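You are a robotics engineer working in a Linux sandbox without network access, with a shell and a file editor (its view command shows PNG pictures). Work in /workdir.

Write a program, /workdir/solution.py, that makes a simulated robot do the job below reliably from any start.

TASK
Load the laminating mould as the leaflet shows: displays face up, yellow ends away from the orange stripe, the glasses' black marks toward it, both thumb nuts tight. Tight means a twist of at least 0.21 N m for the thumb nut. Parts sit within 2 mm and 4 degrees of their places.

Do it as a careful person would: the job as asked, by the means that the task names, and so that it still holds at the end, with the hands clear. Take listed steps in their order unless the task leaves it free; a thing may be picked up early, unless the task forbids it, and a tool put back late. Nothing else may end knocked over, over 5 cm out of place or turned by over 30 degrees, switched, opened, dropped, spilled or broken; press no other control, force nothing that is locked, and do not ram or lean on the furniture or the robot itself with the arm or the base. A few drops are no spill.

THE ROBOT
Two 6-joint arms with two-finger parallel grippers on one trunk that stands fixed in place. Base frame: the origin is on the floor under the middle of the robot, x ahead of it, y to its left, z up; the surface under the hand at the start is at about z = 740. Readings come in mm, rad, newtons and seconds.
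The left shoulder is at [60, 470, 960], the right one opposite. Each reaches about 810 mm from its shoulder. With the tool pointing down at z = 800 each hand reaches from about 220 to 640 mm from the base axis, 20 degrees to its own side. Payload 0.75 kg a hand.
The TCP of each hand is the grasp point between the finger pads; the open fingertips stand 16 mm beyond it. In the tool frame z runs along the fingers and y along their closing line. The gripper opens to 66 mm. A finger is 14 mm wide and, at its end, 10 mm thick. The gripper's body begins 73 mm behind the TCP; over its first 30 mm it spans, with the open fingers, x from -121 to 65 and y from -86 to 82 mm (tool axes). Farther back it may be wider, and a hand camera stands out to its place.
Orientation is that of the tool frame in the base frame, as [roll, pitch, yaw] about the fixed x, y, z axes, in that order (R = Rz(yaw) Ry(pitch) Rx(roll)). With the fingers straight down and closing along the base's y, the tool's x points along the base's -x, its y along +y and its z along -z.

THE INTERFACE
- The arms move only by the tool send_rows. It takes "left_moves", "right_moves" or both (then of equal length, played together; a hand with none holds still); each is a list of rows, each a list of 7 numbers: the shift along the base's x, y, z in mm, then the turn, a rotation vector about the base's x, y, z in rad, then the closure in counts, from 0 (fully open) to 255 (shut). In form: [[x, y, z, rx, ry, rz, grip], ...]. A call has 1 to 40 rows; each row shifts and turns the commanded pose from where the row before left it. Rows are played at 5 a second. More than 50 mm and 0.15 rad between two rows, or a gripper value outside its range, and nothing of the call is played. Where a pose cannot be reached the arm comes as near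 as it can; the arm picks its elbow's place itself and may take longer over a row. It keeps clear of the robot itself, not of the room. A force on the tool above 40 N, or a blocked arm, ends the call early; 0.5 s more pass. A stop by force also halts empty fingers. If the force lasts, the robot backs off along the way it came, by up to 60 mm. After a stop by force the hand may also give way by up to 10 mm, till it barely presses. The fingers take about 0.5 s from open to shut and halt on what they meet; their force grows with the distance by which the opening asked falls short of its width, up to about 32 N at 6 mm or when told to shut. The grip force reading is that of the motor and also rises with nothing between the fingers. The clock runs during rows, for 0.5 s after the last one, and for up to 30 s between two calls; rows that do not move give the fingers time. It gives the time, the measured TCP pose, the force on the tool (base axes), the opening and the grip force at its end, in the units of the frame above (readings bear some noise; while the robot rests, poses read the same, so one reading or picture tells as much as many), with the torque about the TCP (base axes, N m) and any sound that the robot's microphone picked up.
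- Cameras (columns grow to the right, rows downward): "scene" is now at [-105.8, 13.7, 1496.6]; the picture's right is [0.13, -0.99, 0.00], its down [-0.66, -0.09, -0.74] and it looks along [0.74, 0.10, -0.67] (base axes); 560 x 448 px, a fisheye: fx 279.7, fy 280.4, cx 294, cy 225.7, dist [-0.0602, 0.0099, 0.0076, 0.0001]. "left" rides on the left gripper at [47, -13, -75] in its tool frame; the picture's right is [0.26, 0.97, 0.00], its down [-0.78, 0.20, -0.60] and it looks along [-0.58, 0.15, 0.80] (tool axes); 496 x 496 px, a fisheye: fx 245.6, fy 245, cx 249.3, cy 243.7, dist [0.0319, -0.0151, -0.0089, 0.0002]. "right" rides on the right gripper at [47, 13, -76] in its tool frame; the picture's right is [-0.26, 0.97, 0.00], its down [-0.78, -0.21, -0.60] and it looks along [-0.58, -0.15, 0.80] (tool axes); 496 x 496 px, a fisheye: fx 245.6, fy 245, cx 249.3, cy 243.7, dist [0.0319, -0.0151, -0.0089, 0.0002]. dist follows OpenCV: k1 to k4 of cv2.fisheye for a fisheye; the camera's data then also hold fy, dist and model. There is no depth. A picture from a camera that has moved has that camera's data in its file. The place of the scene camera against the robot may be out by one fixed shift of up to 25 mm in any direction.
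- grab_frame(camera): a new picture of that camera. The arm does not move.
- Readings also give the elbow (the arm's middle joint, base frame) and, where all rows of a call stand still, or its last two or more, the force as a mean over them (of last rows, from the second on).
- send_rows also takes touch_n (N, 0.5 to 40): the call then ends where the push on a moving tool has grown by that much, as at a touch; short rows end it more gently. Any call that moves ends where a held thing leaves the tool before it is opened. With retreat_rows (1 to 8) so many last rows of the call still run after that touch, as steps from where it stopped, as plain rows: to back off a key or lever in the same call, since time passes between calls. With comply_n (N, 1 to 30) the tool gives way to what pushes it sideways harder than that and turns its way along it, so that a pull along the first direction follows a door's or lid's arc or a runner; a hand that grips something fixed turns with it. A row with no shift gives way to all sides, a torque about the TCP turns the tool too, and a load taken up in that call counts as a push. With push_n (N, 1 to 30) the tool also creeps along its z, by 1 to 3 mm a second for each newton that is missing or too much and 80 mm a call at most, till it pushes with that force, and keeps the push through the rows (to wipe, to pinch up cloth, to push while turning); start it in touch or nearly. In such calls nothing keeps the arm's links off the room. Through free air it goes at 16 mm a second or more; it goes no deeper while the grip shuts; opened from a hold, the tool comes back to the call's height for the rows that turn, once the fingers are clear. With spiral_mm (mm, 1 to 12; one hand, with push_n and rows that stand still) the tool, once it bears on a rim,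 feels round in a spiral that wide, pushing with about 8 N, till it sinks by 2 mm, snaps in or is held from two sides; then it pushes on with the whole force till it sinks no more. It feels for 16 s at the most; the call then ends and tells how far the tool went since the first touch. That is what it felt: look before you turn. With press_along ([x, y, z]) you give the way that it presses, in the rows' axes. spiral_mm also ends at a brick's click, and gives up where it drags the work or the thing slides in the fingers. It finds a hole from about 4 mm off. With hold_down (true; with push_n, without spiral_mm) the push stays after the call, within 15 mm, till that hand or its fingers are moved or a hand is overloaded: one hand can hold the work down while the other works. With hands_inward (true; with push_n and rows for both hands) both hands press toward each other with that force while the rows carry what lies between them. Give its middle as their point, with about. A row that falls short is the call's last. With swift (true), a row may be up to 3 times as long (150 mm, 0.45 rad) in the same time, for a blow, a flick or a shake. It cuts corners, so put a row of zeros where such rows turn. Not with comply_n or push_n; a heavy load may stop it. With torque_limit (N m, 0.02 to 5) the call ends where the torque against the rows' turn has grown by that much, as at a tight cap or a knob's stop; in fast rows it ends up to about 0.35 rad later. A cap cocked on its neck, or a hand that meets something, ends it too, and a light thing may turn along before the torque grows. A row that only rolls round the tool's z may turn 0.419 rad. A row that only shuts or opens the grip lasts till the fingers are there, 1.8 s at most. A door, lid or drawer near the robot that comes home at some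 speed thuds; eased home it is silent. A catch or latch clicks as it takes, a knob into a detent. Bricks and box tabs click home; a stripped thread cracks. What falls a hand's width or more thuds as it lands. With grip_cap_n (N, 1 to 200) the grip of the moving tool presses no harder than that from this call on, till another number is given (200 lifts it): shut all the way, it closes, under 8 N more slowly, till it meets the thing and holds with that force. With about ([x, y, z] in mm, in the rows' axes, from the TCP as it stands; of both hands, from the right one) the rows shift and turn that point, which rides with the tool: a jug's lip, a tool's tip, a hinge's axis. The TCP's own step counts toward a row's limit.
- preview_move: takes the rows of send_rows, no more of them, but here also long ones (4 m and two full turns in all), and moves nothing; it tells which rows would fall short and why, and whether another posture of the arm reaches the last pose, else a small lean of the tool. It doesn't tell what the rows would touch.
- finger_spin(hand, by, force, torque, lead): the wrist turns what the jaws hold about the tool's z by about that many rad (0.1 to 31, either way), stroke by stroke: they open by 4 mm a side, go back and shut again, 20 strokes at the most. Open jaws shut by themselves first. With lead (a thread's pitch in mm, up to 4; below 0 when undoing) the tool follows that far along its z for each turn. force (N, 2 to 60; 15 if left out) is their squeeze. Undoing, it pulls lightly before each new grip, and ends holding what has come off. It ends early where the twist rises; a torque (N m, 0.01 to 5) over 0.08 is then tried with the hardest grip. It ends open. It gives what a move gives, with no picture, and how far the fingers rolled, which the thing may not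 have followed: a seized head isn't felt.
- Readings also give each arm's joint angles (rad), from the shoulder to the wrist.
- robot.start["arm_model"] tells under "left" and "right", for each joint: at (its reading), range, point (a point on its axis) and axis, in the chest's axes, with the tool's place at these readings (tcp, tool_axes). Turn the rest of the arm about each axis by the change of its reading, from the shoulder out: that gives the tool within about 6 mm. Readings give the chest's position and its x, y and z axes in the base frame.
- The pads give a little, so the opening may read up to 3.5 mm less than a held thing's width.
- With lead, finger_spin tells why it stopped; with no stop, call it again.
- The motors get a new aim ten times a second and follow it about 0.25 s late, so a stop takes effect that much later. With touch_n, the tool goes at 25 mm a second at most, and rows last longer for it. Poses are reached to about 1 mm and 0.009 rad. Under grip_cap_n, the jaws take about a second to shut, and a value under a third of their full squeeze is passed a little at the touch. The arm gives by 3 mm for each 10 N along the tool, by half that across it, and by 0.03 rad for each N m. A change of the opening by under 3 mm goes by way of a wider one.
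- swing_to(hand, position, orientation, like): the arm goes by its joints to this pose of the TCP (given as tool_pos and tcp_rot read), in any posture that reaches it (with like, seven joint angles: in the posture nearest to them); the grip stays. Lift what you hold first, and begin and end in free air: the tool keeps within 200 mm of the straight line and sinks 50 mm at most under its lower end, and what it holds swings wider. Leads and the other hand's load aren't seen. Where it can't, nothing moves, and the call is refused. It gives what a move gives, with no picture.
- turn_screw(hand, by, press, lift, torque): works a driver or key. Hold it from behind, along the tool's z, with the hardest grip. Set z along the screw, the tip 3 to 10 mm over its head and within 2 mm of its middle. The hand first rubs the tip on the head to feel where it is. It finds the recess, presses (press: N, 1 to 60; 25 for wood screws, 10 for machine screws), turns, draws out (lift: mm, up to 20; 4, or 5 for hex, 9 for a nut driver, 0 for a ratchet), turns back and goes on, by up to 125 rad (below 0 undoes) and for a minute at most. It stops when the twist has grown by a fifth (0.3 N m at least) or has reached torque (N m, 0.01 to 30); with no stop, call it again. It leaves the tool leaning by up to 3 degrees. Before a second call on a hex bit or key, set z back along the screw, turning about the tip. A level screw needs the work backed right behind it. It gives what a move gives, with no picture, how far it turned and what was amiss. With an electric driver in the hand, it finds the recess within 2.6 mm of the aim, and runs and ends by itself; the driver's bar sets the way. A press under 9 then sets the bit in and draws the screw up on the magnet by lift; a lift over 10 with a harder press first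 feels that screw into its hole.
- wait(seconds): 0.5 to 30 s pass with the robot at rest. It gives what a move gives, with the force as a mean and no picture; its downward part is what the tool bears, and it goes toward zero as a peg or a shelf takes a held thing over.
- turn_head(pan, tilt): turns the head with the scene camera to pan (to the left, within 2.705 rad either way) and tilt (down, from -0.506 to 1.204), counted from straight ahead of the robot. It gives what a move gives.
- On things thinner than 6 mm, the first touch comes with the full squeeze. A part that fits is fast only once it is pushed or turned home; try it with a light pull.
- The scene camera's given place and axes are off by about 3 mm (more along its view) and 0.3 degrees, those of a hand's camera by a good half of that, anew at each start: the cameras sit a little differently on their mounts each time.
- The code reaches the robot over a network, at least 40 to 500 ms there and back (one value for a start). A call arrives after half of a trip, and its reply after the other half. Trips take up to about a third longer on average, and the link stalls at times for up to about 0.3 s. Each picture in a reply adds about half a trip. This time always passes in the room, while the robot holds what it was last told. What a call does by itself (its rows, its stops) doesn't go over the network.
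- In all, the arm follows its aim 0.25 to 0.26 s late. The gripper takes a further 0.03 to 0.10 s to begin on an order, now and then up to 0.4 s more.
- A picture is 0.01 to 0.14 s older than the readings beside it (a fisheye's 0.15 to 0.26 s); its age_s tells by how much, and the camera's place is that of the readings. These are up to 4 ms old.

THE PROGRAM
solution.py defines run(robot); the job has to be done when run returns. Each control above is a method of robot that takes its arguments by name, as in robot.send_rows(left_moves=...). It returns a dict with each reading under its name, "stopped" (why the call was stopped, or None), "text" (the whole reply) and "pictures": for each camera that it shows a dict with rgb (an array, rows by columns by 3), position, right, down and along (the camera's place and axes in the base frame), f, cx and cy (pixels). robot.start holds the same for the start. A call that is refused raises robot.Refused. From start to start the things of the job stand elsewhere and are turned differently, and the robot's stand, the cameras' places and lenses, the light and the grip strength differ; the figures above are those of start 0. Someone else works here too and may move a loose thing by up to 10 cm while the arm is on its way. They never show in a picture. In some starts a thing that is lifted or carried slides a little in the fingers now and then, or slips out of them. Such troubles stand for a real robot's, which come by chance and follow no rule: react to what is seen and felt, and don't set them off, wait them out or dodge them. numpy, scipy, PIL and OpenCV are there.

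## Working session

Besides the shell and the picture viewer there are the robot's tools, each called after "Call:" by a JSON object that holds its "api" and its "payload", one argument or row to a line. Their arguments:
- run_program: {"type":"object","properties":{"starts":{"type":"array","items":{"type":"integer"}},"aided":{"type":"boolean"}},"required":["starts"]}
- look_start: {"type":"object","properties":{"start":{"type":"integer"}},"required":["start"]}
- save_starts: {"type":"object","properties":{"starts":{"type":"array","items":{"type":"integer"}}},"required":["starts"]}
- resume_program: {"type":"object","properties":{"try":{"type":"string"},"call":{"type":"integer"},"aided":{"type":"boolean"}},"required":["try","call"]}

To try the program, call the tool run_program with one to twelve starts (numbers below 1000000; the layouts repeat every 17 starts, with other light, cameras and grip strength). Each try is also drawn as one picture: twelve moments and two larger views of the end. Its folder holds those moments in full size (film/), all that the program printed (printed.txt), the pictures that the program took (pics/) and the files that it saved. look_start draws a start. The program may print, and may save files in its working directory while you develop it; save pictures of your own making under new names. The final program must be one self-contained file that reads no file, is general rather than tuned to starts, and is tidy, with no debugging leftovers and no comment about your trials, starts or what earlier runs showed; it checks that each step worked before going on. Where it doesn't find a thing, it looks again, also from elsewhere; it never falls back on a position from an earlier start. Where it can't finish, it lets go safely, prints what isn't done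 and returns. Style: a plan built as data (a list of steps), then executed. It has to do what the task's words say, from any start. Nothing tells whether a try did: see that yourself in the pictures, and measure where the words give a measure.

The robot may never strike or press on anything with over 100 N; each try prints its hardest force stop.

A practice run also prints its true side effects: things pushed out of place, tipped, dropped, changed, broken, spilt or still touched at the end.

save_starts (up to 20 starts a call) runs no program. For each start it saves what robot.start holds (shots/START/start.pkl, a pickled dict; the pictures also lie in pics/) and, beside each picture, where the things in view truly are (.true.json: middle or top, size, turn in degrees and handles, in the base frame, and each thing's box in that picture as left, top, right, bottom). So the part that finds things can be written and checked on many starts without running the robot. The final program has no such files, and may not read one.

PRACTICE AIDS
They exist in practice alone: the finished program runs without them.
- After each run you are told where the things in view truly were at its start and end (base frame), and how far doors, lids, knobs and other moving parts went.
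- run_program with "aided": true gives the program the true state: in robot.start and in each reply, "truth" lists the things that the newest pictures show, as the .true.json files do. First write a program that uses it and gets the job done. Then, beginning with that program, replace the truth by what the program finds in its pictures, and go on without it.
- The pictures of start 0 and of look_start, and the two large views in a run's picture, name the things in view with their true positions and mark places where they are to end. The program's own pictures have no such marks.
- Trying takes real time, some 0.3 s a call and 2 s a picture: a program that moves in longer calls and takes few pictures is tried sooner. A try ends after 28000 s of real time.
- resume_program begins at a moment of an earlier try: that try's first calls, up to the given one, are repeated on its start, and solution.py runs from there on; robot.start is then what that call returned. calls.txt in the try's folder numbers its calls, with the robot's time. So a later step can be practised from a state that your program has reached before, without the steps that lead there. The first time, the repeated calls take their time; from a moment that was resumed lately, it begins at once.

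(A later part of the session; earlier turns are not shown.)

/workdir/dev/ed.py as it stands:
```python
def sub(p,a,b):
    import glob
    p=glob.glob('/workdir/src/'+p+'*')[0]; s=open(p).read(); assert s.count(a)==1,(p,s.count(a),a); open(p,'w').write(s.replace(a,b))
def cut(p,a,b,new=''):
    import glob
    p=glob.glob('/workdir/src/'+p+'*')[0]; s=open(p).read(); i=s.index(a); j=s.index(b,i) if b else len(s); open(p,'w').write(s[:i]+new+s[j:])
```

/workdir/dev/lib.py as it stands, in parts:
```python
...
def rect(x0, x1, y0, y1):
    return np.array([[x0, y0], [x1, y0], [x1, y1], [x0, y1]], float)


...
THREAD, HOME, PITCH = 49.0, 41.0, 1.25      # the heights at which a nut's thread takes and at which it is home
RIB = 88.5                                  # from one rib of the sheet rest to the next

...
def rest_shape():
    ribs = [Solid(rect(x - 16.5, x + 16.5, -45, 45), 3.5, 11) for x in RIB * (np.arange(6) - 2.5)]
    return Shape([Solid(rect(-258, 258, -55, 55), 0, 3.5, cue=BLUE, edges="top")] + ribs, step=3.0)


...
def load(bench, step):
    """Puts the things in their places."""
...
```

```bash
cd /workdir; cat src/60_bench.py; cat dev/t72.py dev/t63.py dev/snap.py; ls runs | tail -30 | tr '\n' ' '; ls runs/032_start110 | head
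```

```text
# ---------------------------------------------------------------- the bench: arms, things, looking and travelling

def sight_noise(T, shape):
    """What a picture cannot be trusted with, for a shape at T in the camera's frame."""
    way, far = unit(inv(T)[:3, 3]), norm(T[:3, 3])
    noise = spread(0.05 + 0.0012 * far, 0.15)
    noise[:3, :3] += np.outer(way, way) * far ** 2 * (0.004 ** 2 + (0.0012 * far / shape.radius) ** 2)
    return noise


def way_round(view, thing, found, blockers):
    """Above 0 if a picture shows a thing to lie as it was fitted, below 0 if it lies the other way round."""
    if thing.kind.mark:
        return marks(view, thing.kind, found.T, blockers) @ [1, -1]
    other = refine(view, thing.shape, found.T @ HALF_TURN, found.T @ HALF_TURN, spread(0.7, 0.7), blockers)
    return np.clip((found.support - other.support) / 60, -1, 1) if other else 0.0


class Bench:
    """What the robot knows of its table, and its ways of looking and of getting about."""

    def __init__(self, robot):
        self.robot, self.belief = robot, Belief()
        self.arms = [Arm(robot, hand, self.belief) for hand in HANDS]
        self.head = Head(robot, self.belief)
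        self.things, self.mould, self.top = [], None, None
        self.lenience = 0.0     # by how much less than usual a missing thing has to show
        self.task = None        # the thing that is being loaded, and its place
        self.random = np.random.default_rng(0)

    def add(self, kind, T, cov):
        self.things.append(Thing(self.belief, kind, T, cov))
        return self.things[-1]

    def forget(self, thing):
        self.things.remove(thing)
        self.uncover(thing)

    def neighbours(self, thing, within=150):
        return [t for t in self.all(GUIDE, NUT, *SHEETS) if t is not thing and t.carrier is None and norm(t.T[:2, 3] - thing.T[:2, 3]) < within]

    def uncover(self, sheet):
        """Takes note that a sheet no longer lies on others."""
        for thing in self.things:
            thing.under = [other for other in thing.under if other is not sheet]

    def all(self, *kinds):
        return [thing for thing in self.things if thing.kind.upright in kinds]

    def arm_for(self, thing):
        """The arm that is at a thing, or else the one that is nearer to it."""
        return min(self.arms, key=lambda arm: (norm((arm.T - thing.T)[:3, 3]) > 150, norm(arm.linkage.shoulder - thing.T[:3, 3])))

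    def ground(self, *without, floor=TABLE):
        return Ground([t for t in self.things if t not in without and t.carrier not in self.arms], floor)

    def covers(self, sheet):
        """The sheets that lie on one, and those on them."""
        found = list(sheet.under)
        for cover in found:
            found += [other for other in cover.under if other not in found and other is not sheet]
        return found

    def lay(self, sheet):
        """Takes in that a loose sheet rests on what is under it, if that agrees with what was seen."""
        above = [other for other in self.all(*SHEETS) if other.carrier is None and sheet not in other.under and other is not sheet]
        T = self.ground(sheet, *above).resting(sheet.T, 400)
        noise = spread([30, 30, 0.7], [1.0, 0.6, 30])
        d, cov = between(sheet.T, T), self.belief.relative(self.belief.base, sheet.frame)[2]
        note('  lay', sheet.kind.name, d[2:5] * [1, 57, 57], d @ np.linalg.solve(cov + noise, d))
        if d @ np.linalg.solve(cov + noise, d) < 25:
            self.belief.measure(self.belief.base, sheet.frame, T, noise)

    def blockers(self, view, T, shape, but=None, through=()):
        """What may hide a shape at T in the camera's frame. Things in through do so even from just behind it."""
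        camera, centre = inv(view.camera()[0]), apply(T, shape.centre)
        found = []
        for thing in self.things:
            place = camera @ thing.T
            other = apply(place, thing.shape.centre)
            apart = np.arccos(np.clip(unit(centre) @ unit(other), -1, 1))
            if thing is not but and apart < 1.2 * (shape.radius / norm(centre) + thing.shape.radius / norm(other)):
                found.append((thing.shape, place, *((2.0, 0.2) if thing in through else (-0.2, 0))))
        return found

    def sight(self, view, thing, least=0.5):
        """Fits a thing to a picture and, if the fit is good, learns from it. Gives the fit and whether it was good."""
        T, _, cov = self.belief.relative(view.camera, thing.frame)
        noise = sight_noise(T, thing.shape) + spread(3, 1) * (thing.kind is BOARD)
        blockers = self.blockers(view, T, thing.shape, thing, thing.under)
        found = fit(view, thing.shape, T, cov + noise, blockers)
        good = bool(found) and found.share > least and found.support > 60 and found.cost < 45
        if found:
            note('  fit', thing.kind.name, 'share', found.share, 'sup', int(found.support), 'cost', found.cost, between(T, found.T) * [1, 1, 1, 57, 57, 57], '' if good else 'BAD')
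        if good:
            self.belief.learn(view.camera, thing.frame, found.T, found.info, noise)
        if good and thing.kind in (GUIDE, DISPLAY, GLASS):
            thing.ends = 0.7 * thing.ends + way_round(view, thing, found, blockers)
            if thing.ends < -0.5:
                thing.turn(HALF_TURN)
                thing.ends *= -1
        return found, good

    def way(self, arm, goal, margin):
        """Postures that lead to a goal, no higher than it takes to pass over everything by the margin."""
        path = arm.q + (goal - arm.q) * np.linspace(0, 1, 60)[:, None]
        tools = arm.pose_at(path)
        room = self.ground(floor=TABLE + 20 * (np.ptp(tools[:, :2, 3], axis=0).max() > 60)).over_all(tools, arm.gap, arm.load_points())
        run = np.r_[0, np.cumsum(norm(np.diff(tools[:, :3, 3], axis=0)) + 100 * norm(np.diff(tools[:, :3, :3], axis=0)).max(1))]
        wanted = np.minimum(margin, np.maximum(np.minimum(room[0] + 0.7 * run, room[-1] + 0.7 * (run[-1] - run)), 8))
        lift = np.maximum(np.maximum(wanted - room, 0) - 0.5 * np.abs(run[:, None] - run), 0).max(1)
        tools = np.concatenate([shift(z=h) @ T[None] for T, h in [(tools[0], lift[0] / 2), *zip(tools, lift), (tools[-1], lift[-1] / 2)]])
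        return np.vstack([arm.solve(tools), goal])

    def travel(self, arm, goal):
        """Moves to a posture, by a higher way if it is stopped. The other arm makes way first."""
        for other in self.arms:
            if other is not arm and goal is not arm.parked and np.abs(other.q - other.parked).max() > 0.1:
                self.travel(other, other.parked)
        pace = 45 if not arm.load else 18 if arm.load.kind is PLATE else 30
        for margin in (30, 90):
            if arm.follow(self.way(arm, goal, margin), pace) or norm((arm.T - arm.pose_at(goal))[:3, 3]) < 15:
                return
        raise Trouble(f"the {arm.hand} arm does not get through")

    def overview(self, pan, tilt):
        """A picture of the head's camera, with the arms out of its way."""
        for arm in self.arms:
            if np.abs(arm.q - arm.parked).max() > 0.1:
                self.travel(arm, arm.parked)
        return self.head.picture(pan, tilt)

    def outlooks(self, arm, centres, near, far, count=3000):
        """Random postures from which the hand's camera has one of the points in the free part of its picture."""
        draw, centres = self.random.uniform, self.random.choice(centres, count)
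        heading = np.arctan2(*(centres - arm.linkage.shoulder).T[1::-1]) + draw(-1.2, 1.2, count)
        R = turns(2, heading) @ turns(1, draw(-0.9, 0.3, count)) @ DOWN @ turns(2, draw(-np.pi, np.pi, count))
        ways = unit(np.c_[draw(-0.5, 0.35, count), draw(-0.4, 0.4, count), np.ones(count)])
        offsets = arm.eye[:3, 3] + ways * draw(near, far, count)[:, None]
        q = arm.solve(poses(R, centres - np.einsum("nij,nj->ni", R, offsets)))
        q = q[(arm.linkage.room(q) > 0.02) & ~near_trunk(arm.linkage.tool(q))]
        return q[self.ground().over_all(arm.pose_at(q), arm.gap, arm.load_points()) > 25]

    def prospects(self, arm, q, points):
        """For each posture and point: whether the picture would show it, how steeply and from how far."""
        cameras = arm.pose_at(q) @ arm.eye
        sights = points - cameras[:, None, :3, 3]
        return arm.lens.shows(arm.lens.project(sights @ cameras[:, :3, :3])), -unit(sights)[..., 2], norm(sights)

    def view_of(self, arm, points, near, far, earlier=()):
        """Takes a picture of the points from a posture that is not far away and differs from the earlier ones."""
        q = self.outlooks(arm, points.mean(0)[None], near, far)
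        if not len(q):
            raise Trouble("no place to look from")
        shown, steep, distance = self.prospects(arm, q, points)
        score = (shown * steep * np.sqrt(near / distance)).mean(1) - 0.03 * norm((q - arm.q) * [2, 2, 2, 1, 1, 0.6])
        for other in earlier:
            score -= 0.4 * np.exp(-norm((q - other) * [2, 2, 2, 1.5, 1.5, 0.7]) ** 2)
        self.travel(arm, q[score.argmax()])
        return arm.picture()

    def survey(self, low, high):
        """Takes pictures with the hands' cameras, till they show each place between two corners twice."""
        cells = lattice(np.arange(low[0], high[0], 25), np.arange(low[1], high[1], 25), (TABLE + 10,))
        cells = cells[Ground(self.all(BOARD)).height(cells, 12) <= TABLE]
        wanting, views = np.full(len(cells), 2.0), []
        for arm in sorted(self.arms, key=lambda a: -norm(a.q - a.parked)):
            side = cells[:, 1] * np.sign(arm.linkage.shoulder[1]) > -30
            if not side.any():
                continue
            q = self.outlooks(arm, cells[side], 220, 330)
            shown, steep, distance = self.prospects(arm, q, cells)
            worth = shown * np.clip((steep - 0.6) / 0.2, 0, 1) * np.clip((420 - distance) / 120, 0, 1)
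            chosen = []
            while len(chosen) < 9:
                gain = np.minimum(worth, wanting)[:, side].sum(1)
                if gain.max() < 6:
                    break
                chosen.append(q[gain.argmax()])
                wanting = np.maximum(wanting - worth[gain.argmax()], 0)
                worth[norm(q - chosen[-1]) < 0.4] = 0
            while chosen:
                self.travel(arm, chosen.pop(np.argmin([norm(goal - arm.q) for goal in chosen])))
                views.append(arm.picture())
                self.sight(views[-1], self.mould)
        return views
from snap import *
import lib,time
from lib import *
for c in map(int,sys.argv[2].split(',')):
    b=snapshot(sys.argv[1],c); th,place=b.task
    def goals(other):
        places=[place] if other is th else next(s.places for s in PLAN if s.kind is other.kind.upright)
        return b.mould.T@np.concatenate(places)
    t=time.time(); m=next_move(b,th,goals); print(c,lib.describe(m) if m else None,'%.1fs'%(time.time()-t))
    if isinstance(m,Leg) and m.thing is not th:
        m.thing.local=m.to
        for k in range(3):
            t=time.time(); m=next_move(b,th,goals); print('   then',lib.describe(m) if m else None,'%.1fs'%(time.time()-t))
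            if isinstance(m,Shove): th.local=th.T@m.to
            else: break
"""plans the righting of tipped things at random places"""
import sys,time,numpy as np,lib
from lib import *
from snap import snapshot
b=snapshot(sys.argv[1],1); lib.note=lambda *a:None; b.lenience=0; V=b.views
discover(b,V,[BOARD],*BACK); discover(b,V,[PLATE]); discover(b,V[1:],SHEETS); discover(b,V,[REST,GUIDE,NUT]); b.top=TableTop(V[0],b.things)
for a in b.arms: a.load=None
rng=np.random.default_rng(1)
for kind in NUT.stances[1:]+GUIDE.stances[2:]:
  for n in range(6):
    th=b.all(kind.upright)[0]; goals=b.mould.T@np.concatenate([s for s in PLAN if s.kind is kind.upright][0].places)
    while True:
        p=np.r_[rng.uniform([270,-350],[620,250]),TABLE]
        if b.ground(th).height(p,45)<=TABLE: break
    th.become(kind); th.local=flat(*p,rng.uniform(-3,3)); out='%s%d (%d,%d)'%(kind.name[-3:],kind.upright.stances.index(kind),*p[:2]); t=time.time()
    for k in range(6):
        leg=Routes(b,th).best(goals)
        if not leg: out+=' NONE'; break
        out+=' | %s %.1f/%.1f l%.2f>(%d,%d,%d)'%(leg.arm.hand[0],leg.hold.risk,leg.risk,np.arcsin(leg.hold.before[2,0]),*leg.to[:3,3]-[0,0,740])
        if leg.final: break
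        th.become(leg.kind); th.local=leg.to
    print(out,'%.0fs'%(time.time()-t),flush=True)
"""snap.py RUN call[,call]: replays and stores the Bench as it is when that call is about to be made; load(run,call) gives it under lib."""
import pickle,sys,numpy as np,functools
from replay import *
NAMES='BOARD REST MOULD GUIDE PAD DISPLAY GLASS PLATE NUT'.split()
def full(run): return run if 'start' in run else run.replace('_','_start')
def snapshot(run,call):
    import lib
    class U(pickle.Unpickler):
        def find_class(s,m,n): return super().find_class('lib' if m=='sol' else m,n)
        def persistent_load(s,p):
            if p[0]=='robot': return None
            k=getattr(lib,p[1]); return k if p[0]=='kind' else k.shape if p[0]=='shape' else k.tracked
    if not hasattr(lib,'note'): lib.note=lambda *a:None
    lib.D6=np.array([1,1,1,57.3,57.3,57.3])
    exec(open('rec.py').read().split('class _Rec')[0],lib.__dict__)
    return U(open(f'/workdir/cache/s_{full(run)}_{call}.pkl','rb')).load()
if __name__=='__main__':
    run=full(sys.argv[1]); calls=sorted(map(int,sys.argv[2].split(',')))
    G,R=program(run,stop=calls[-1]+1); box=[]
    init=G['Bench'].__init__
    def i2(s,r): box.append(s); init(s,r)
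    G['Bench'].__init__=i2
    class P(pickle.Pickler):
        def persistent_id(s,o):
            if isinstance(o,(Replay,Tap)): return ('robot',)
            for n in NAMES:
                k=G[n]
                if o is k: return ('kind',n)
                if o is k.shape: return ('shape',n)
                if o is k.tracked: return ('tracked',n)
    if len(sys.argv)>3:
        def d2(bench,views,kinds,low=None,high=None,_d=G['discover']):
            if len(R.log)>=calls[0]:
                bench.views=views,low,high; P(open(f'/workdir/cache/s_{run}_{calls[0]}.pkl','wb')).dump(bench); print('saved views',len(R.log)); raise End()
            return _d(bench,views,kinds,*([low,high] if low is not None else []))
        G['discover']=d2; R.stop=len(R.full)
    class Tap:
        start=R.start; Refused=R.Refused
        def __getattr__(s,name):
            def call(**kw):
                if len(R.log) in calls and len(sys.argv)<4:
                    P(open(f'/workdir/cache/s_{run}_{len(R.log)}.pkl','wb')).dump(box[0]); print('saved',len(R.log))
                return getattr(R,name)(**kw)
            return call
    try: G['run'](Tap())
    except End: pass
030_start87 030_start88 030_start89 030_start90 030_start91 030_start92 031_start100 031_start101 031_start102 031_start103 031_start104 031_start93 031_start94 031_start95 031_start96 031_start97 031_start98 031_start99 032_start105 032_start106 032_start107 032_start108 032_start109 032_start110 032_start111 032_start112 032_start113 032_start114 032_start115 032_start116 calls.txt
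film
film.png
pics
printed.txt
solution.py
```

```bash
cd /workdir; cat src/62_guess.py src/65_stock.py
```

```text
# ---------------------------------------------------------------- telling from several pictures what lies where

def lying(level, mm, degrees):
    """Covariance of a thing that lies at an uncertain place, level on the table or else on other things."""
    z, tilt = (0.2, 0.02) if level else (6, 5)
    return spread([mm, mm, z], [tilt, tilt, degrees])


def askew(kind, A, B):
    """How far (mm) the outline of a thing moves between two poses, whichever way round it lies."""
    d = between(A, B)
    period = kind.turned[1] - kind.turned[0] if kind is not BOARD else 2 * np.pi
    turn = (yaw_of(B) - yaw_of(A) + period / 2) % period - period / 2
    return norm(d[:2]) + abs(turn) * min(kind.shape.radius, 70)


def rivals(kind):
    """The kinds whose edges may be taken for those of this one."""
    return SHEETS if kind in SHEETS else (kind.upright,)


def best_views(views, points):
    worth = np.array([view.worth(points).mean() for view in views])
    return [views[i] for i in np.argsort(-worth)[:4] if worth[i] > 0.3 * worth.max()]


class Guess:
    """A place where a thing may lie, and how well the pictures bear that out."""

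    def __init__(self, kind, T, views, on_top=False):
        self.kind, self.T, self.score, self.on_top = kind, T, 0.0, on_top
        self.level = kind not in SHEETS and T[2, 3] < TABLE + 1
        self.views = best_views(views, apply(T, kind.shape.points[::len(kind.shape.points) // 40]))

    @property
    def margin(self):
        """By how much the score is more than it needs to be."""
        return self.score - self.kind.least - 0.06 * self.on_top

    def weigh(self, bench):
        results = [self.tried(bench, self.T)]
        if 0.35 < results[0][0] < 0.7:
            results += [self.tried(bench, self.T @ move) for move in self.kind.alike]
        self.score, self.T = max(results, key=lambda result: result[0])

    def tried(self, bench, place):
        kind, cov = self.kind, lying(self.level, 5, 5)
        found, expected, ends = 0.0, 0.0, np.zeros(2)
        for view in self.views:
            T = inv(view.camera()[0]) @ place
            noise = sight_noise(T, kind.shape) + spread(0.7, 0.2)
            blockers = [] if self.on_top else bench.blockers(view, T, kind.shape, through=bench.all(*rivals(kind)))
            f = fit(view, kind.shape, T, cov + noise, blockers)
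            if f is None:
                continue
            found, expected = found + f.support, expected + f.length
            if f.share > 0.4 and f.support > 40:
                place = place @ nudge(cov @ np.linalg.solve(cov + noise, between(T, f.T)))
                cov = cov - cov @ np.linalg.solve(np.eye(6) + f.info @ (cov + noise), f.info) @ cov
                ends += marks(view, kind, f.T, blockers) if kind.mark else 0
            elif found < 0.3 * expected > 60:
                break
        return found / (expected + 90) * (0.5 if ends.max() < 0 else 1), place @ HALF_TURN if ends.argmax() else place

    def adopt(self, bench):
        """Adds the thing to those that are known."""
        thing = bench.add(self.kind, flat(*self.T[:2, 3], TABLE, yaw_of(self.T)) if self.level else self.T, lying(self.level, 3, 2))
        if self.on_top:
            for other in overlapping(bench, thing):
                other.under.append(thing)
        else:
            thing.under = overlapping(bench, thing)
        for view in self.views:
            bench.sight(view, thing, 0.4)
        return thing


def guesses(bench, views, kind, low, high):
    """The likeliest places for things of a kind, weighed."""
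    places, found, known = [], [], [thing for thing in bench.things if thing.kind is not REST]
    for score, T in sorted((c for view in views for c in candidates(view, kind, low, high, known)), key=lambda c: -c[0]):
        same = next((place for place in places if askew(kind, place[1], T) < 10), None)
        if same:
            same[0] += 0.3 * max(score - 0.33, 0)
        else:
            places.append([score, T])
    most = 2 * kind.count + 4 + 10 * bool(bench.all(*rivals(kind)))
    for _, T in sorted(places, key=lambda place: -place[0]):
        if len(found) < most and all(askew(kind, guess.T, T) > (22 if guess.score > 0.5 else 10) for guess in found):
            found.append(Guess(kind, T, views))
            found[-1].weigh(bench)
    return found


def within(sheet, points, margin):
    """Which points lie over or under a sheet, grown by the margin."""
    return (np.abs(apply(inv(sheet.T), points)[:, :2]) < SHEET.max(0) + margin).all(1)


def overlapping(bench, sheet):
    """The other loose sheets that lie on a sheet or under it."""
    others = [other for other in bench.all(*SHEETS) if sheet.kind in SHEETS and other is not sheet and other.carrier is None]
    return [other for other in others if within(other, apply(sheet.T, sheet.shape.points), -0.5).any()]


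def crossing(bench, views, sheet, other):
    """How plainly the edges of a sheet show where they cross another; below 0 if they do not."""
    inside = within(other, apply(sheet.T, sheet.shape.points), -2)
    verdict = 0.0
    for view in best_views(views, apply(sheet.T, sheet.shape.points[inside])) if inside.any() else ():
        T = inv(view.camera()[0]) @ sheet.T
        found = refine(view, sheet.shape, T, T, spread(1.0, 0.3), bench.blockers(view, T, sheet.shape, sheet, [other, *sheet.under]))
        thirds = [b for b in bench.blockers(view, T, sheet.shape, sheet, sheet.under) if norm(b[1] - inv(view.camera()[0]) @ other.T).max() > 1e-6]
        e = Edges(view, sheet.shape, found.T if found else T, thirds)
        if inside[e.index].any():
            contrast = e.find(view, 1.5)[1]
            verdict += ((contrast ** 2 / (contrast ** 2 + 14.0 ** 2) - 0.4) * e.weight)[inside[e.index]].sum()
    return verdict


def stack(bench, views, sheet):
    """Tells for each sheet that overlaps this one which of the two lies on top."""
    for other in overlapping(bench, sheet):
        points = apply(sheet.T, sheet.shape.points)
        higher = apply(inv(other.T), points[within(other, points, 0)])[:, 2].mean() - (sheet.kind.height + other.kind.height) / 2
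        a, b = crossing(bench, views, sheet, other), crossing(bench, views, other, sheet)
        note('stack', sheet.kind.name, sheet.T[:2, 3].round(), other.kind.name, other.T[:2, 3].round(), a, b, higher)
        upper, lower = (sheet, other) if a - b + 4 * higher > 0 else (other, sheet)
        upper.under = [thing for thing in upper.under if thing is not lower]
        lower.under = [thing for thing in lower.under if thing is not upper] + [upper]


def discover(bench, views, kinds, low=LOW, high=HIGH):
    """Adds the things of these kinds that the pictures show and that are not yet known, the clearest first."""
    def wanted(kind):
        return len(bench.all(kind.upright)) < kind.count

    open_guesses = [guess for kind in kinds if wanted(kind) for guess in guesses(bench, views, kind, low, high)]
    added = []
    while open_guesses:
        best = max(open_guesses, key=lambda guess: (guess.margin > -bench.lenience, guess.score))
        note('best', best.kind.name, best.kind.upright.stances.index(best.kind), best.score, best.T[:3, 3], np.array([g.score for g in open_guesses if g.kind is best.kind]))
        if best.margin <= -bench.lenience:
            break
        added.append(best.adopt(bench))
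        stack(bench, views, added[-1])
        open_guesses = [guess for guess in open_guesses if guess is not best and wanted(guess.kind)]
        for guess in open_guesses:
            if norm(guess.T[:2, 3] - best.T[:2, 3]) < guess.kind.shape.radius + best.kind.shape.radius:
                guess.weigh(bench)
    return added + discover(bench, views, kinds, low, high) if added else []


def guesses_on_top(bench, views, kind, low, high):
    """The likeliest places for a thing that lies on top of whatever is there, be it the mould; weighed."""
    ground, under, found = bench.ground(), skin(kind.shape), []
    offered = [c for floor in TABLE + np.array([0, 18, 38]) for view in views for c in candidates(view, kind, low, high, floor=floor)]

    def new(T, others):
        return all(askew(kind, other.T, T) > 10 or abs(other.T[2, 3] - T[2, 3]) > 20 for other in others)

    def rests(T):
        points = apply(T, under)
        return (ground.height(points) > points[:, 2] + 6).mean() < 0.2 and ground.over(T, under, 3) < 6

    for _, T in sorted(offered, key=lambda c: -c[0]):
        rise = (ground.height(apply(T, under)) - under[:, 2]).max() - T[2, 3]
        if len(found) < (6 if kind.tipped else 20) and abs(rise) < 11 + 10 * kind.big and new(T, bench.all(kind.upright) + found):
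            T = ground.resting(T, 25) if kind in SHEETS else ground.resting(T, 60, face=under) if kind.big else shift(z=rise) @ T
            found.append(Guess(kind, T, views, on_top=True))
            found[-1].weigh(bench)
    return [guess for guess in found if new(guess.T, bench.all(kind.upright)) and (kind in SHEETS or rests(guess.T))]


def look_closer(bench, guesses):
    """Weighs the guesses about a thing that may have tipped over by close pictures, and gives the best one."""
    thing, views, earlier, twins = guesses[0].adopt(bench), [], [], (NUT, NUT_ON_HEAD)
    arm = bench.arm_for(thing)
    try:
        for _ in range(3):
            views.append(bench.view_of(arm, apply(thing.T, thing.shape.corners), 120, 170, earlier))
            earlier.append(arm.q)
    finally:
        bench.forget(thing)
    guesses = [Guess(kind, guess.T, views, on_top=True) for guess in guesses for kind in (twins if guess.kind in twins else [guess.kind])]
    for guess in guesses:
        guess.weigh(bench)
    note('way up', *['%d:%.2f' % (k, max(g.score for g in guesses if g.kind is s)) for k, s in enumerate(thing.kind.upright.stances) if s in [g.kind for g in guesses]])
    return max(guesses, key=lambda guess: guess.margin)


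def discover_on_top(bench, views, kind, low, high):
    """Adds a missing thing, upright or tipped over, wherever it has fallen. Tells whether the pictures show one."""
    found = sorted((guess for stance in kind.stances for guess in guesses_on_top(bench, views, stance, low, high)), key=lambda guess: -guess.score)
    note('on top', np.array([max([g.score for g in found if g.kind is k], default=0) for k in kind.stances]), found and found[0].T[:3, 3])
    if not found or found[0].margin <= -bench.lenience:
        return False
    best = found[0]
    if kind in (NUT, GUIDE):
        best = look_closer(bench, [guess for guess in found if norm(guess.T[:2, 3] - best.T[:2, 3]) < 25 and guess.score > best.score - 0.3])
    return bool(best.margin > -bench.lenience and best.adopt(bench))

# ---------------------------------------------------------------- taking stock of the table

def find_mould(bench):
    """Finds the mould with the head's camera, and gives that picture."""
    for pan, tilt in ((0, 0.8), (0.35, 0.85), (-0.35, 0.85), (0, 1.05), (0, 0.55)):
        view = bench.overview(pan, tilt)
        camera, wide = view.camera()[0], spread([6, 6, 1], [0.2, 0.2, 3])
        fits = [fit(view, MOULD.shape, inv(camera) @ T, wide) for _, T in candidates(view, MOULD, LOW, HIGH)]
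        fits = [f for f in fits if f and f.share > MOULD.least and f.support > 100]
        if fits:
            T = max(fits, key=lambda f: f.share * f.support ** 0.5).T
            T = camera @ T @ (HALF_TURN if marks(view, MOULD, T).argmax() else np.eye(4))
            bench.mould = bench.mould or bench.add(MOULD, T, spread(1, 1))
            bench.mould.put(flat(*T[:2, 3], TABLE, yaw_of(T)), [20, 20, 0.1], [0.03, 0.03, 2])
            bench.sight(view, bench.mould, 0.45)
            return view
    raise Trouble("the mould is not to be seen")


def calibrate(bench, arm, views=5):
    """Shows the mould to a hand's camera from several sides, which tells the errors of the arm."""
    postures, good = [], 0
    while good < views:
        if len(postures) - good in (3, 6):
            find_mould(bench)
        if len(postures) - good > 8:
            raise Trouble(f"the {arm.hand} hand's camera does not find the mould")
        points = apply(bench.mould.T, lattice((-110, -40, 40, 110), (-75, 0, 75), (DECK,)))
        view = bench.view_of(arm, points, *((170, 290) if good else (260, 330)), postures)
        postures.append(arm.q)
        good += bench.sight(view, bench.mould)[1]


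class TableTop:
    """Where the head's camera shows the table to be bare but for the things of the job."""

    CELL = 4.0

    def __init__(self, view, things):
        plan = view.from_above(LOW, HIGH, TABLE, self.CELL)
        taken = view.shadows([thing for thing in things if thing.kind is not BOARD], LOW, plan.clear.shape, TABLE, self.CELL)
        beside = ~taken & (cv2.dilate(taken.astype(np.uint8), np.ones((15, 15), np.uint8)) > 0)
        colour = np.log(plan.smooth + 8)
        colour -= np.median(colour[beside], 0)
        light = colour.mean(2)
        bare = (norm(colour - light[..., None]) < 0.07) & (np.abs(light) < 0.25) & (plan.clear > 0)
        x, y, width, height = cv2.boundingRect(np.uint8(taken))
        among = cv2.rectangle(np.zeros_like(plan.clear), (x - 3, y - 3), (x + width + 15, y + height + 3), 1, -1)
        mask = cv2.morphologyEx(np.uint8(bare | taken), cv2.MORPH_CLOSE, np.ones((2, 2), np.uint8))
        self.mask = cv2.erode(mask, np.ones((5, 5), np.uint8), borderValue=0) & among > 0

    def bare(self, points):
        j, i = (np.clip((points[..., k] - LOW[k]) / self.CELL + 0.5, 0, self.mask.shape[1 - k] - 1).astype(int) for k in (0, 1))
        return self.mask[i, j]


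def take_stock(bench):
    """Finds all the things of the job, and learns the arms' errors on the way."""
    overview = find_mould(bench)
    for arm in bench.arms:
        calibrate(bench, arm)
    boards = discover(bench, [overview], [BOARD], *BACK)
    views = bench.survey(LOW, HIGH)
    for board in boards:
        bench.forget(board)
    discover(bench, [overview] + views, [BOARD], *BACK)
    discover(bench, [overview] + views, [PLATE])
    discover(bench, views, SHEETS)
    discover(bench, [overview] + views, [REST, GUIDE, NUT])
    for sheet in sorted(bench.all(*SHEETS), key=lambda sheet: -len(bench.covers(sheet))):
        sheet.loosen([0, 0, 2], [1.5, 1.5, 0])
        bench.lay(sheet)
    bench.top = TableTop(overview, bench.things)
```

```bash
cd /workdir; ls cache | tr '\n' ' ' | cut -c1-1500; echo; cat dev/t82.py; cat dev/e9.py; echo ------; cat dev/e10.py; echo -----; cat dev/build.py; python3 -c "
import json,glob
for s in (0,3,8):
    for f in glob.glob(f'/workdir/shots/{s}/pics/*scene*.true.json'):
        d=json.load(open(f))
        d=d if isinstance(d,list) else d.get('things',d)
        for t in d:
            if 'rest' in str(t.get('name','')) or 'glass' in str(t.get('name','')): print(s,str(t)[:260])
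"
```

```text
0.pkl 1.pkl 10.pkl 11.pkl 12.pkl 13.pkl 15.pkl 16.pkl 2.pkl 3.pkl 4.pkl 5.pkl 6.pkl 7.pkl 8.pkl 9.pkl ends_027_start60.pkl ends_027_start61.pkl ends_027_start62.pkl ends_027_start63.pkl ends_027_start65.pkl f0.pkl f1.pkl f10.pkl f11.pkl f12.pkl f13.pkl f15.pkl f16.pkl f2.pkl f3.pkl f4.pkl f5.pkl f6.pkl f7.pkl f8.pkl f9.pkl final_032.py s_020_start17_1.pkl s_020_start17_644.pkl s_020_start19_1.pkl s_020_start20_1.pkl s_020_start20_165.pkl s_020_start21_1.pkl s_020_start21_110.pkl s_020_start22_1.pkl s_020_start22_184.pkl s_020_start22_196.pkl s_020_start23_1.pkl s_020_start23_345.pkl s_020_start23_389.pkl s_020_start23_425.pkl s_020_start24_1.pkl s_020_start24_343.pkl s_020_start25_1.pkl s_020_start25_335.pkl s_020_start25_352.pkl s_020_start25_425.pkl s_021_start18_1.pkl s_021_start26_1.pkl s_021_start26_200.pkl s_021_start27_1.pkl s_021_start28_1.pkl s_021_start29_1.pkl s_021_start29_204.pkl s_021_start29_206.pkl s_021_start32_1.pkl s_021_start32_228.pkl s_021_start33_1.pkl s_021_start33_203.pkl s_021_start33_340.pkl s_021_start34_1.pkl s_021_start39_1.pkl s_021_start42_1.pkl s_023_start40_1.pkl s_023_start41_1.pkl s_023_start43_1.pkl s_023_start44_1.pkl s_023_start46_1.pkl s_023_start46_425.pkl s_023_start47_1.pkl s_023_start48_1.pkl s_023_start49_1.pkl s_023_start50_1.pkl s_023_start59_1.pkl s_027_start63_358.pkl s_027_start63_372.pkl s_027_start63_384.pkl s_027_start63_457.pkl src_023 src_027 src_028 src_030 src_031 

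from ba import *
import sys
ims=[]
for run in sys.argv[1:]:
    L=pickle.load(open(f'../runs/{run}/log.pkl','rb')); best=[]
    for i,(n,kw,r) in enumerate(L):
        if n=='grab_frame' and 'things' in r and kw['camera']!='scene':
            R=[T for k,T in r['things'] if k=='sheet rest']
            if not R: continue
            cam=r['cam']; v=View(r['pictures'][kw['camera']],lambda cam=cam:(cam,None))
            c=apply(inv(R[0]),cam[:3,3])
            w=v.worth(apply(R[0],lattice(np.linspace(-200,200,9),(-40,0,40),(11,)))).mean()
            best.append((w*(i>250),i,v,R[0]))
    for w,i,v,R in sorted(best,key=lambda b:-b[0])[:2]:
        x,y=np.meshgrid(np.arange(-270,270,0.3),np.arange(-65,65,0.3))
        P=apply(R,np.dstack([x,y,np.full_like(x,11)]).reshape(-1,3)).reshape(x.shape+(3,))
        im=cv2.remap(v.rgb,v.locate(P).astype(np.float32),None,cv2.INTER_CUBIC)
        for k in range(6):
            for s in (-16.5,16.5):
                u=int((RIB*(k-2.5)+s+270)/0.3); im[::6,u]=(255,0,0)
        ims.append(im); print(run,i,w,apply(inv(R),v.camera()[0][:3,3]).round())
cv2.imwrite('../pics/a.png',np.vstack(ims)[...,::-1])

def run(robot):
    bench=Bench(robot); take_stock(bench); draw=bench.random.uniform
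    def truth(thing):
        for e in REC.recent[::-1]:
            tr=[t for t in e if t['name']==thing.kind.name and norm(np.array(t['centre'])-thing.T[:3,3])<45]
            if tr: return '%s t%d'%(tr[0]['centre'],tr[0]['tilt'])
    def kn(k): return k.name[-3:]+str(k.upright.stances.index(k))
    order=[NUT_ON_HEAD,GUIDE_ON_BACK,NUT_ON_RIM,GUIDE_ON_HEAD,NUT_ON_HEAD,GUIDE_ON_ARMS]
    k0=int(abs(robot.start['left_tool_pos'][0])*10)%6
    for target in order[k0:]+order[:k0]:
      try:
        kind=target.upright
        cands=[t for t in bench.all(kind) if t.carrier is None and t.kind is kind]
        thing,arm=min(itertools.product(cands,bench.arms),key=lambda p:norm(p[1].linkage.shoulder-p[0].T[:3,3]))
        for _ in range(4):
            H=Routes(bench,thing).takings(arm)
            if not len(H.risk): break
            lean=np.abs(H.after[:,2,0])
            hold=H[int(np.argmin(H.risk-(6*lean if 'HEAD' and target in (NUT_ON_HEAD,GUIDE_ON_HEAD) else 0)))]
            if not thing.fresh: inspect(bench,arm,thing,thing.T@hold.before); continue
            take(bench,Leg(0,thing,arm,hold,kind,thing.T,False))
            if arm.load: break
        if not arm.load: note('X not taken'); continue
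        around=Surroundings(bench,thing); spots=free_spots(bench,around,kind)
        spots=spots[(spots[:,2,3]<TABLE+1)&(spots[:,0,3]>340)&(spots[:,0,3]<560)&(around.ground.height(spots[:,:3,3],45)<=TABLE)]
        n=6000; R=turns(2,draw(-np.pi,np.pi,n))@turns(1,draw(-1.5,1.0,n))@DOWN@turns(2,draw(-np.pi,np.pi,n))
        P=spots[bench.random.integers(0,len(spots),n),:3,3]
        tools=poses(R,P); tools[:,2,3]+=6-bench.ground().over_all(tools,OPEN,arm.load_points(),8)
        up=(tools@thing.local@inv(target.stance))[:,2,2]
        score=up-(tools[:,2,3]-TABLE)/300-reach(arm,tools)/3
        tool=tools[score.argmax()]; note('X target',kn(target),'up',up[score.argmax()],'h',tool[2,3]-TABLE)
        bench.travel(arm,arm.solve(shift(z=30)@tool)); arm.follow(arm.line(tool),6)
        arm.jaws(OPEN,4)
        lost=thing; things=set(bench.things)
        for n in range(14):
            try:
                if lost:
                    t,lost=lost,None; recover(bench,t)
                    thing=[t for t in bench.all(kind) if t not in things][0]; things=set(bench.things); note('X found',kn(thing.kind),thing.T[:3,3],truth(thing))
                if thing.kind is kind and thing.carrier is None: note('X upright',truth(thing)); break
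                step=[s for s in PLAN if s.kind is kind][0]
                move=next_move(bench,thing,lambda o:bench.mould.T@np.concatenate([s for s in PLAN if s.kind is o.kind.upright][0].places),True)
                note('X MOVE',kn(thing.kind),move and kn(move.kind),move and describe(move),truth(thing))
                if move is None: break
                if arm_:=[a for a in bench.arms if a.load]: put(bench,next_move(bench,arm_[0].load,lambda o:bench.mould.T@np.concatenate([s for s in PLAN if s.kind is o.kind.upright][0].places),True) if move.thing is not arm_[0].load else move)
                elif not move.thing.fresh: inspect(bench,move.arm,move.thing,move.thing.T@move.hold.before)
                else: take(bench,move)
            except Trouble as t:
                note('X TROUBLE',t); lost=t.thing if isinstance(t,Lost) else None
                if 'to be found' in str(t): break
      except Trouble as t: note('X TROUBLE outer',t)
      for a in bench.arms:
        if a.load: set_down(bench,a)
    for a in bench.arms: withdraw(bench,a)
------
_lower=lower
def lower(bench,leg):
    place=_lower(bench,leg)
    if place is not None and leg.final and leg.thing.kind in SHEETS and not getattr(leg.thing,'spoilt',0):
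        leg.thing.spoilt=1; arm=leg.arm; note('X spoil')
        arm.follow(arm.line(shift(*(leg.to[:3,1]*bench.random.choice([-2.3,2.3])+[0,0,2.0]))@arm.T),4,free=False)
    return place
-----
import glob,sys
parts=[open(f).read() for f in sorted(glob.glob('/workdir/src/[0-8]*.py'))]
open('/workdir/dev/lib.py','w').write(''.join(parts))
if len(sys.argv)>1:
    open('/workdir/solution.py','w').write(''.join(parts)+''.join(open(f).read() for f in sys.argv[1:]))
0 {'name': 'cover glass', 'centre': [651.0, -118.0, 747.0], 'size': [58.0, 126.0, 1.0], 'yaw': 155.0, 'tilt': 8, 'foot_top_z': [740.0, 755.0], 'box': [338, 231, 373, 250]}
0 {'name': 'cover glass', 'centre': [600.0, -134.0, 753.0], 'size': [58.0, 126.0, 1.0], 'yaw': 36.0, 'tilt': 8, 'foot_top_z': [744.0, 762.0], 'box': [344, 240, 378, 259]}
3 {'name': 'cover glass', 'centre': [618.0, 196.0, 752.0], 'size': [58.0, 126.0, 1.0], 'yaw': 171.0, 'tilt': 7, 'foot_top_z': [747.0, 758.0], 'box': [231, 271, 266, 286]}
3 {'name': 'cover glass', 'centre': [563.0, 108.0, 752.0], 'size': [58.0, 126.0, 1.0], 'yaw': -26.0, 'tilt': 0, 'foot_top_z': [751.0, 752.0], 'box': [251, 279, 289, 296]}
3 {'name': 'sheet rest', 'centre': [557.0, 234.0, 745.0], 'size': [516.0, 110.0, 11.0], 'yaw': -90.0, 'tilt': 0, 'foot_top_z': [740.0, 751.0], 'box': [166, 275, 307, 306]}
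8 {'name': 'cover glass', 'centre': [520.0, 172.0, 752.0], 'size': [58.0, 126.0, 1.0], 'yaw': 121.0, 'tilt': 0, 'foot_top_z': [751.0, 752.0], 'box': [282, 277, 306, 305]}
8 {'name': 'cover glass', 'centre': [543.0, 57.0, 752.0], 'size': [58.0, 126.0, 1.0], 'yaw': 93.0, 'tilt': 0, 'foot_top_z': [751.0, 752.0], 'box': [316, 277, 335, 305]}
```

```bash
cd /workdir/dev; export OMP_NUM_THREADS=1 OPENBLAS_NUM_THREADS=1; rm -rf ../cache/src_032; cp -r ../src ../cache/src_032; cat > p.py <<'EOF'
from ed import *
sub('25',"RIB = 88.5 ","RIB = 90.0 ")
sub('25',"rect(x - 16.5, x + 16.5, -45, 45)","rect(x - 17, x + 17, -45, 45)")
EOF
python p.py; python build.py; sed -i 's/(-16.5,16.5)/(-17,17)/' t82.py; python t82.py 031_start93 031_start95; cat ba.py | head -20
```

```text
031_start93 309 0.9181003204723189 [135. -10. 122.]
031_start93 314 0.9103648964644537 [136. -12. 122.]
031_start95 258 0.8637340284141183 [-93.  45. 162.]
031_start95 317 0.8300281712009444 [-15. -92. 175.]
from u import *
from lib import *
def darkmask(v):
    d=(cv2.GaussianBlur(v.rgb,(0,0),1.5).max(2)<105).astype(np.uint8)
    d=cv2.morphologyEx(d,cv2.MORPH_OPEN,np.ones((7,7),np.uint8))
    n,lab=cv2.connectedComponents(d); keep=np.isin(lab,[lab[490,250],lab[2,2],lab[2,-2],lab[-2,2],lab[300,10],lab[350,485]])&(d>0)
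    v.clear[cv2.dilate(keep.astype(np.uint8),np.ones((9,9),np.uint8))>0]=0
def match(v,S,T,R,occ=(),minresp=3):
    """T: object in camera"""
    eye=inv(T)[:3,3]; i=S.visible(eye)
    for O,TO in occ:
        i=i[~O.hides(inv(TO)[:3,3],apply(inv(TO)@T,S.points[i]),0)]
    P=apply(T,S.points[i]); u=v.project(P); t=v.project(P+0.1*S.along[i]@T[:3,:3].T)-u
    ok=v.shows(u)&(norm(t)>0.03); i,u,t=i[ok],u[ok],unit(t[ok])
    if len(i)<3: return i,u,u,np.zeros(len(i))
    n=np.c_[-t[:,1],t[:,0]]
    s=np.arange(-R-0.5,R+0.51,0.25)
    prof=sum(v.sample(u[:,None]+s[None,:,None]*n[:,None]+k*t[:,None]) for k in (-1,0,1))/3
    g=norm(prof[:,4:]-prof[:,:-4])/1.73; s=s[2:-2]
    pk=np.zeros_like(g,bool); pk[:,1:-1]=(g[:,1:-1]>=g[:,:-2])&(g[:,1:-1]>g[:,2:])
```

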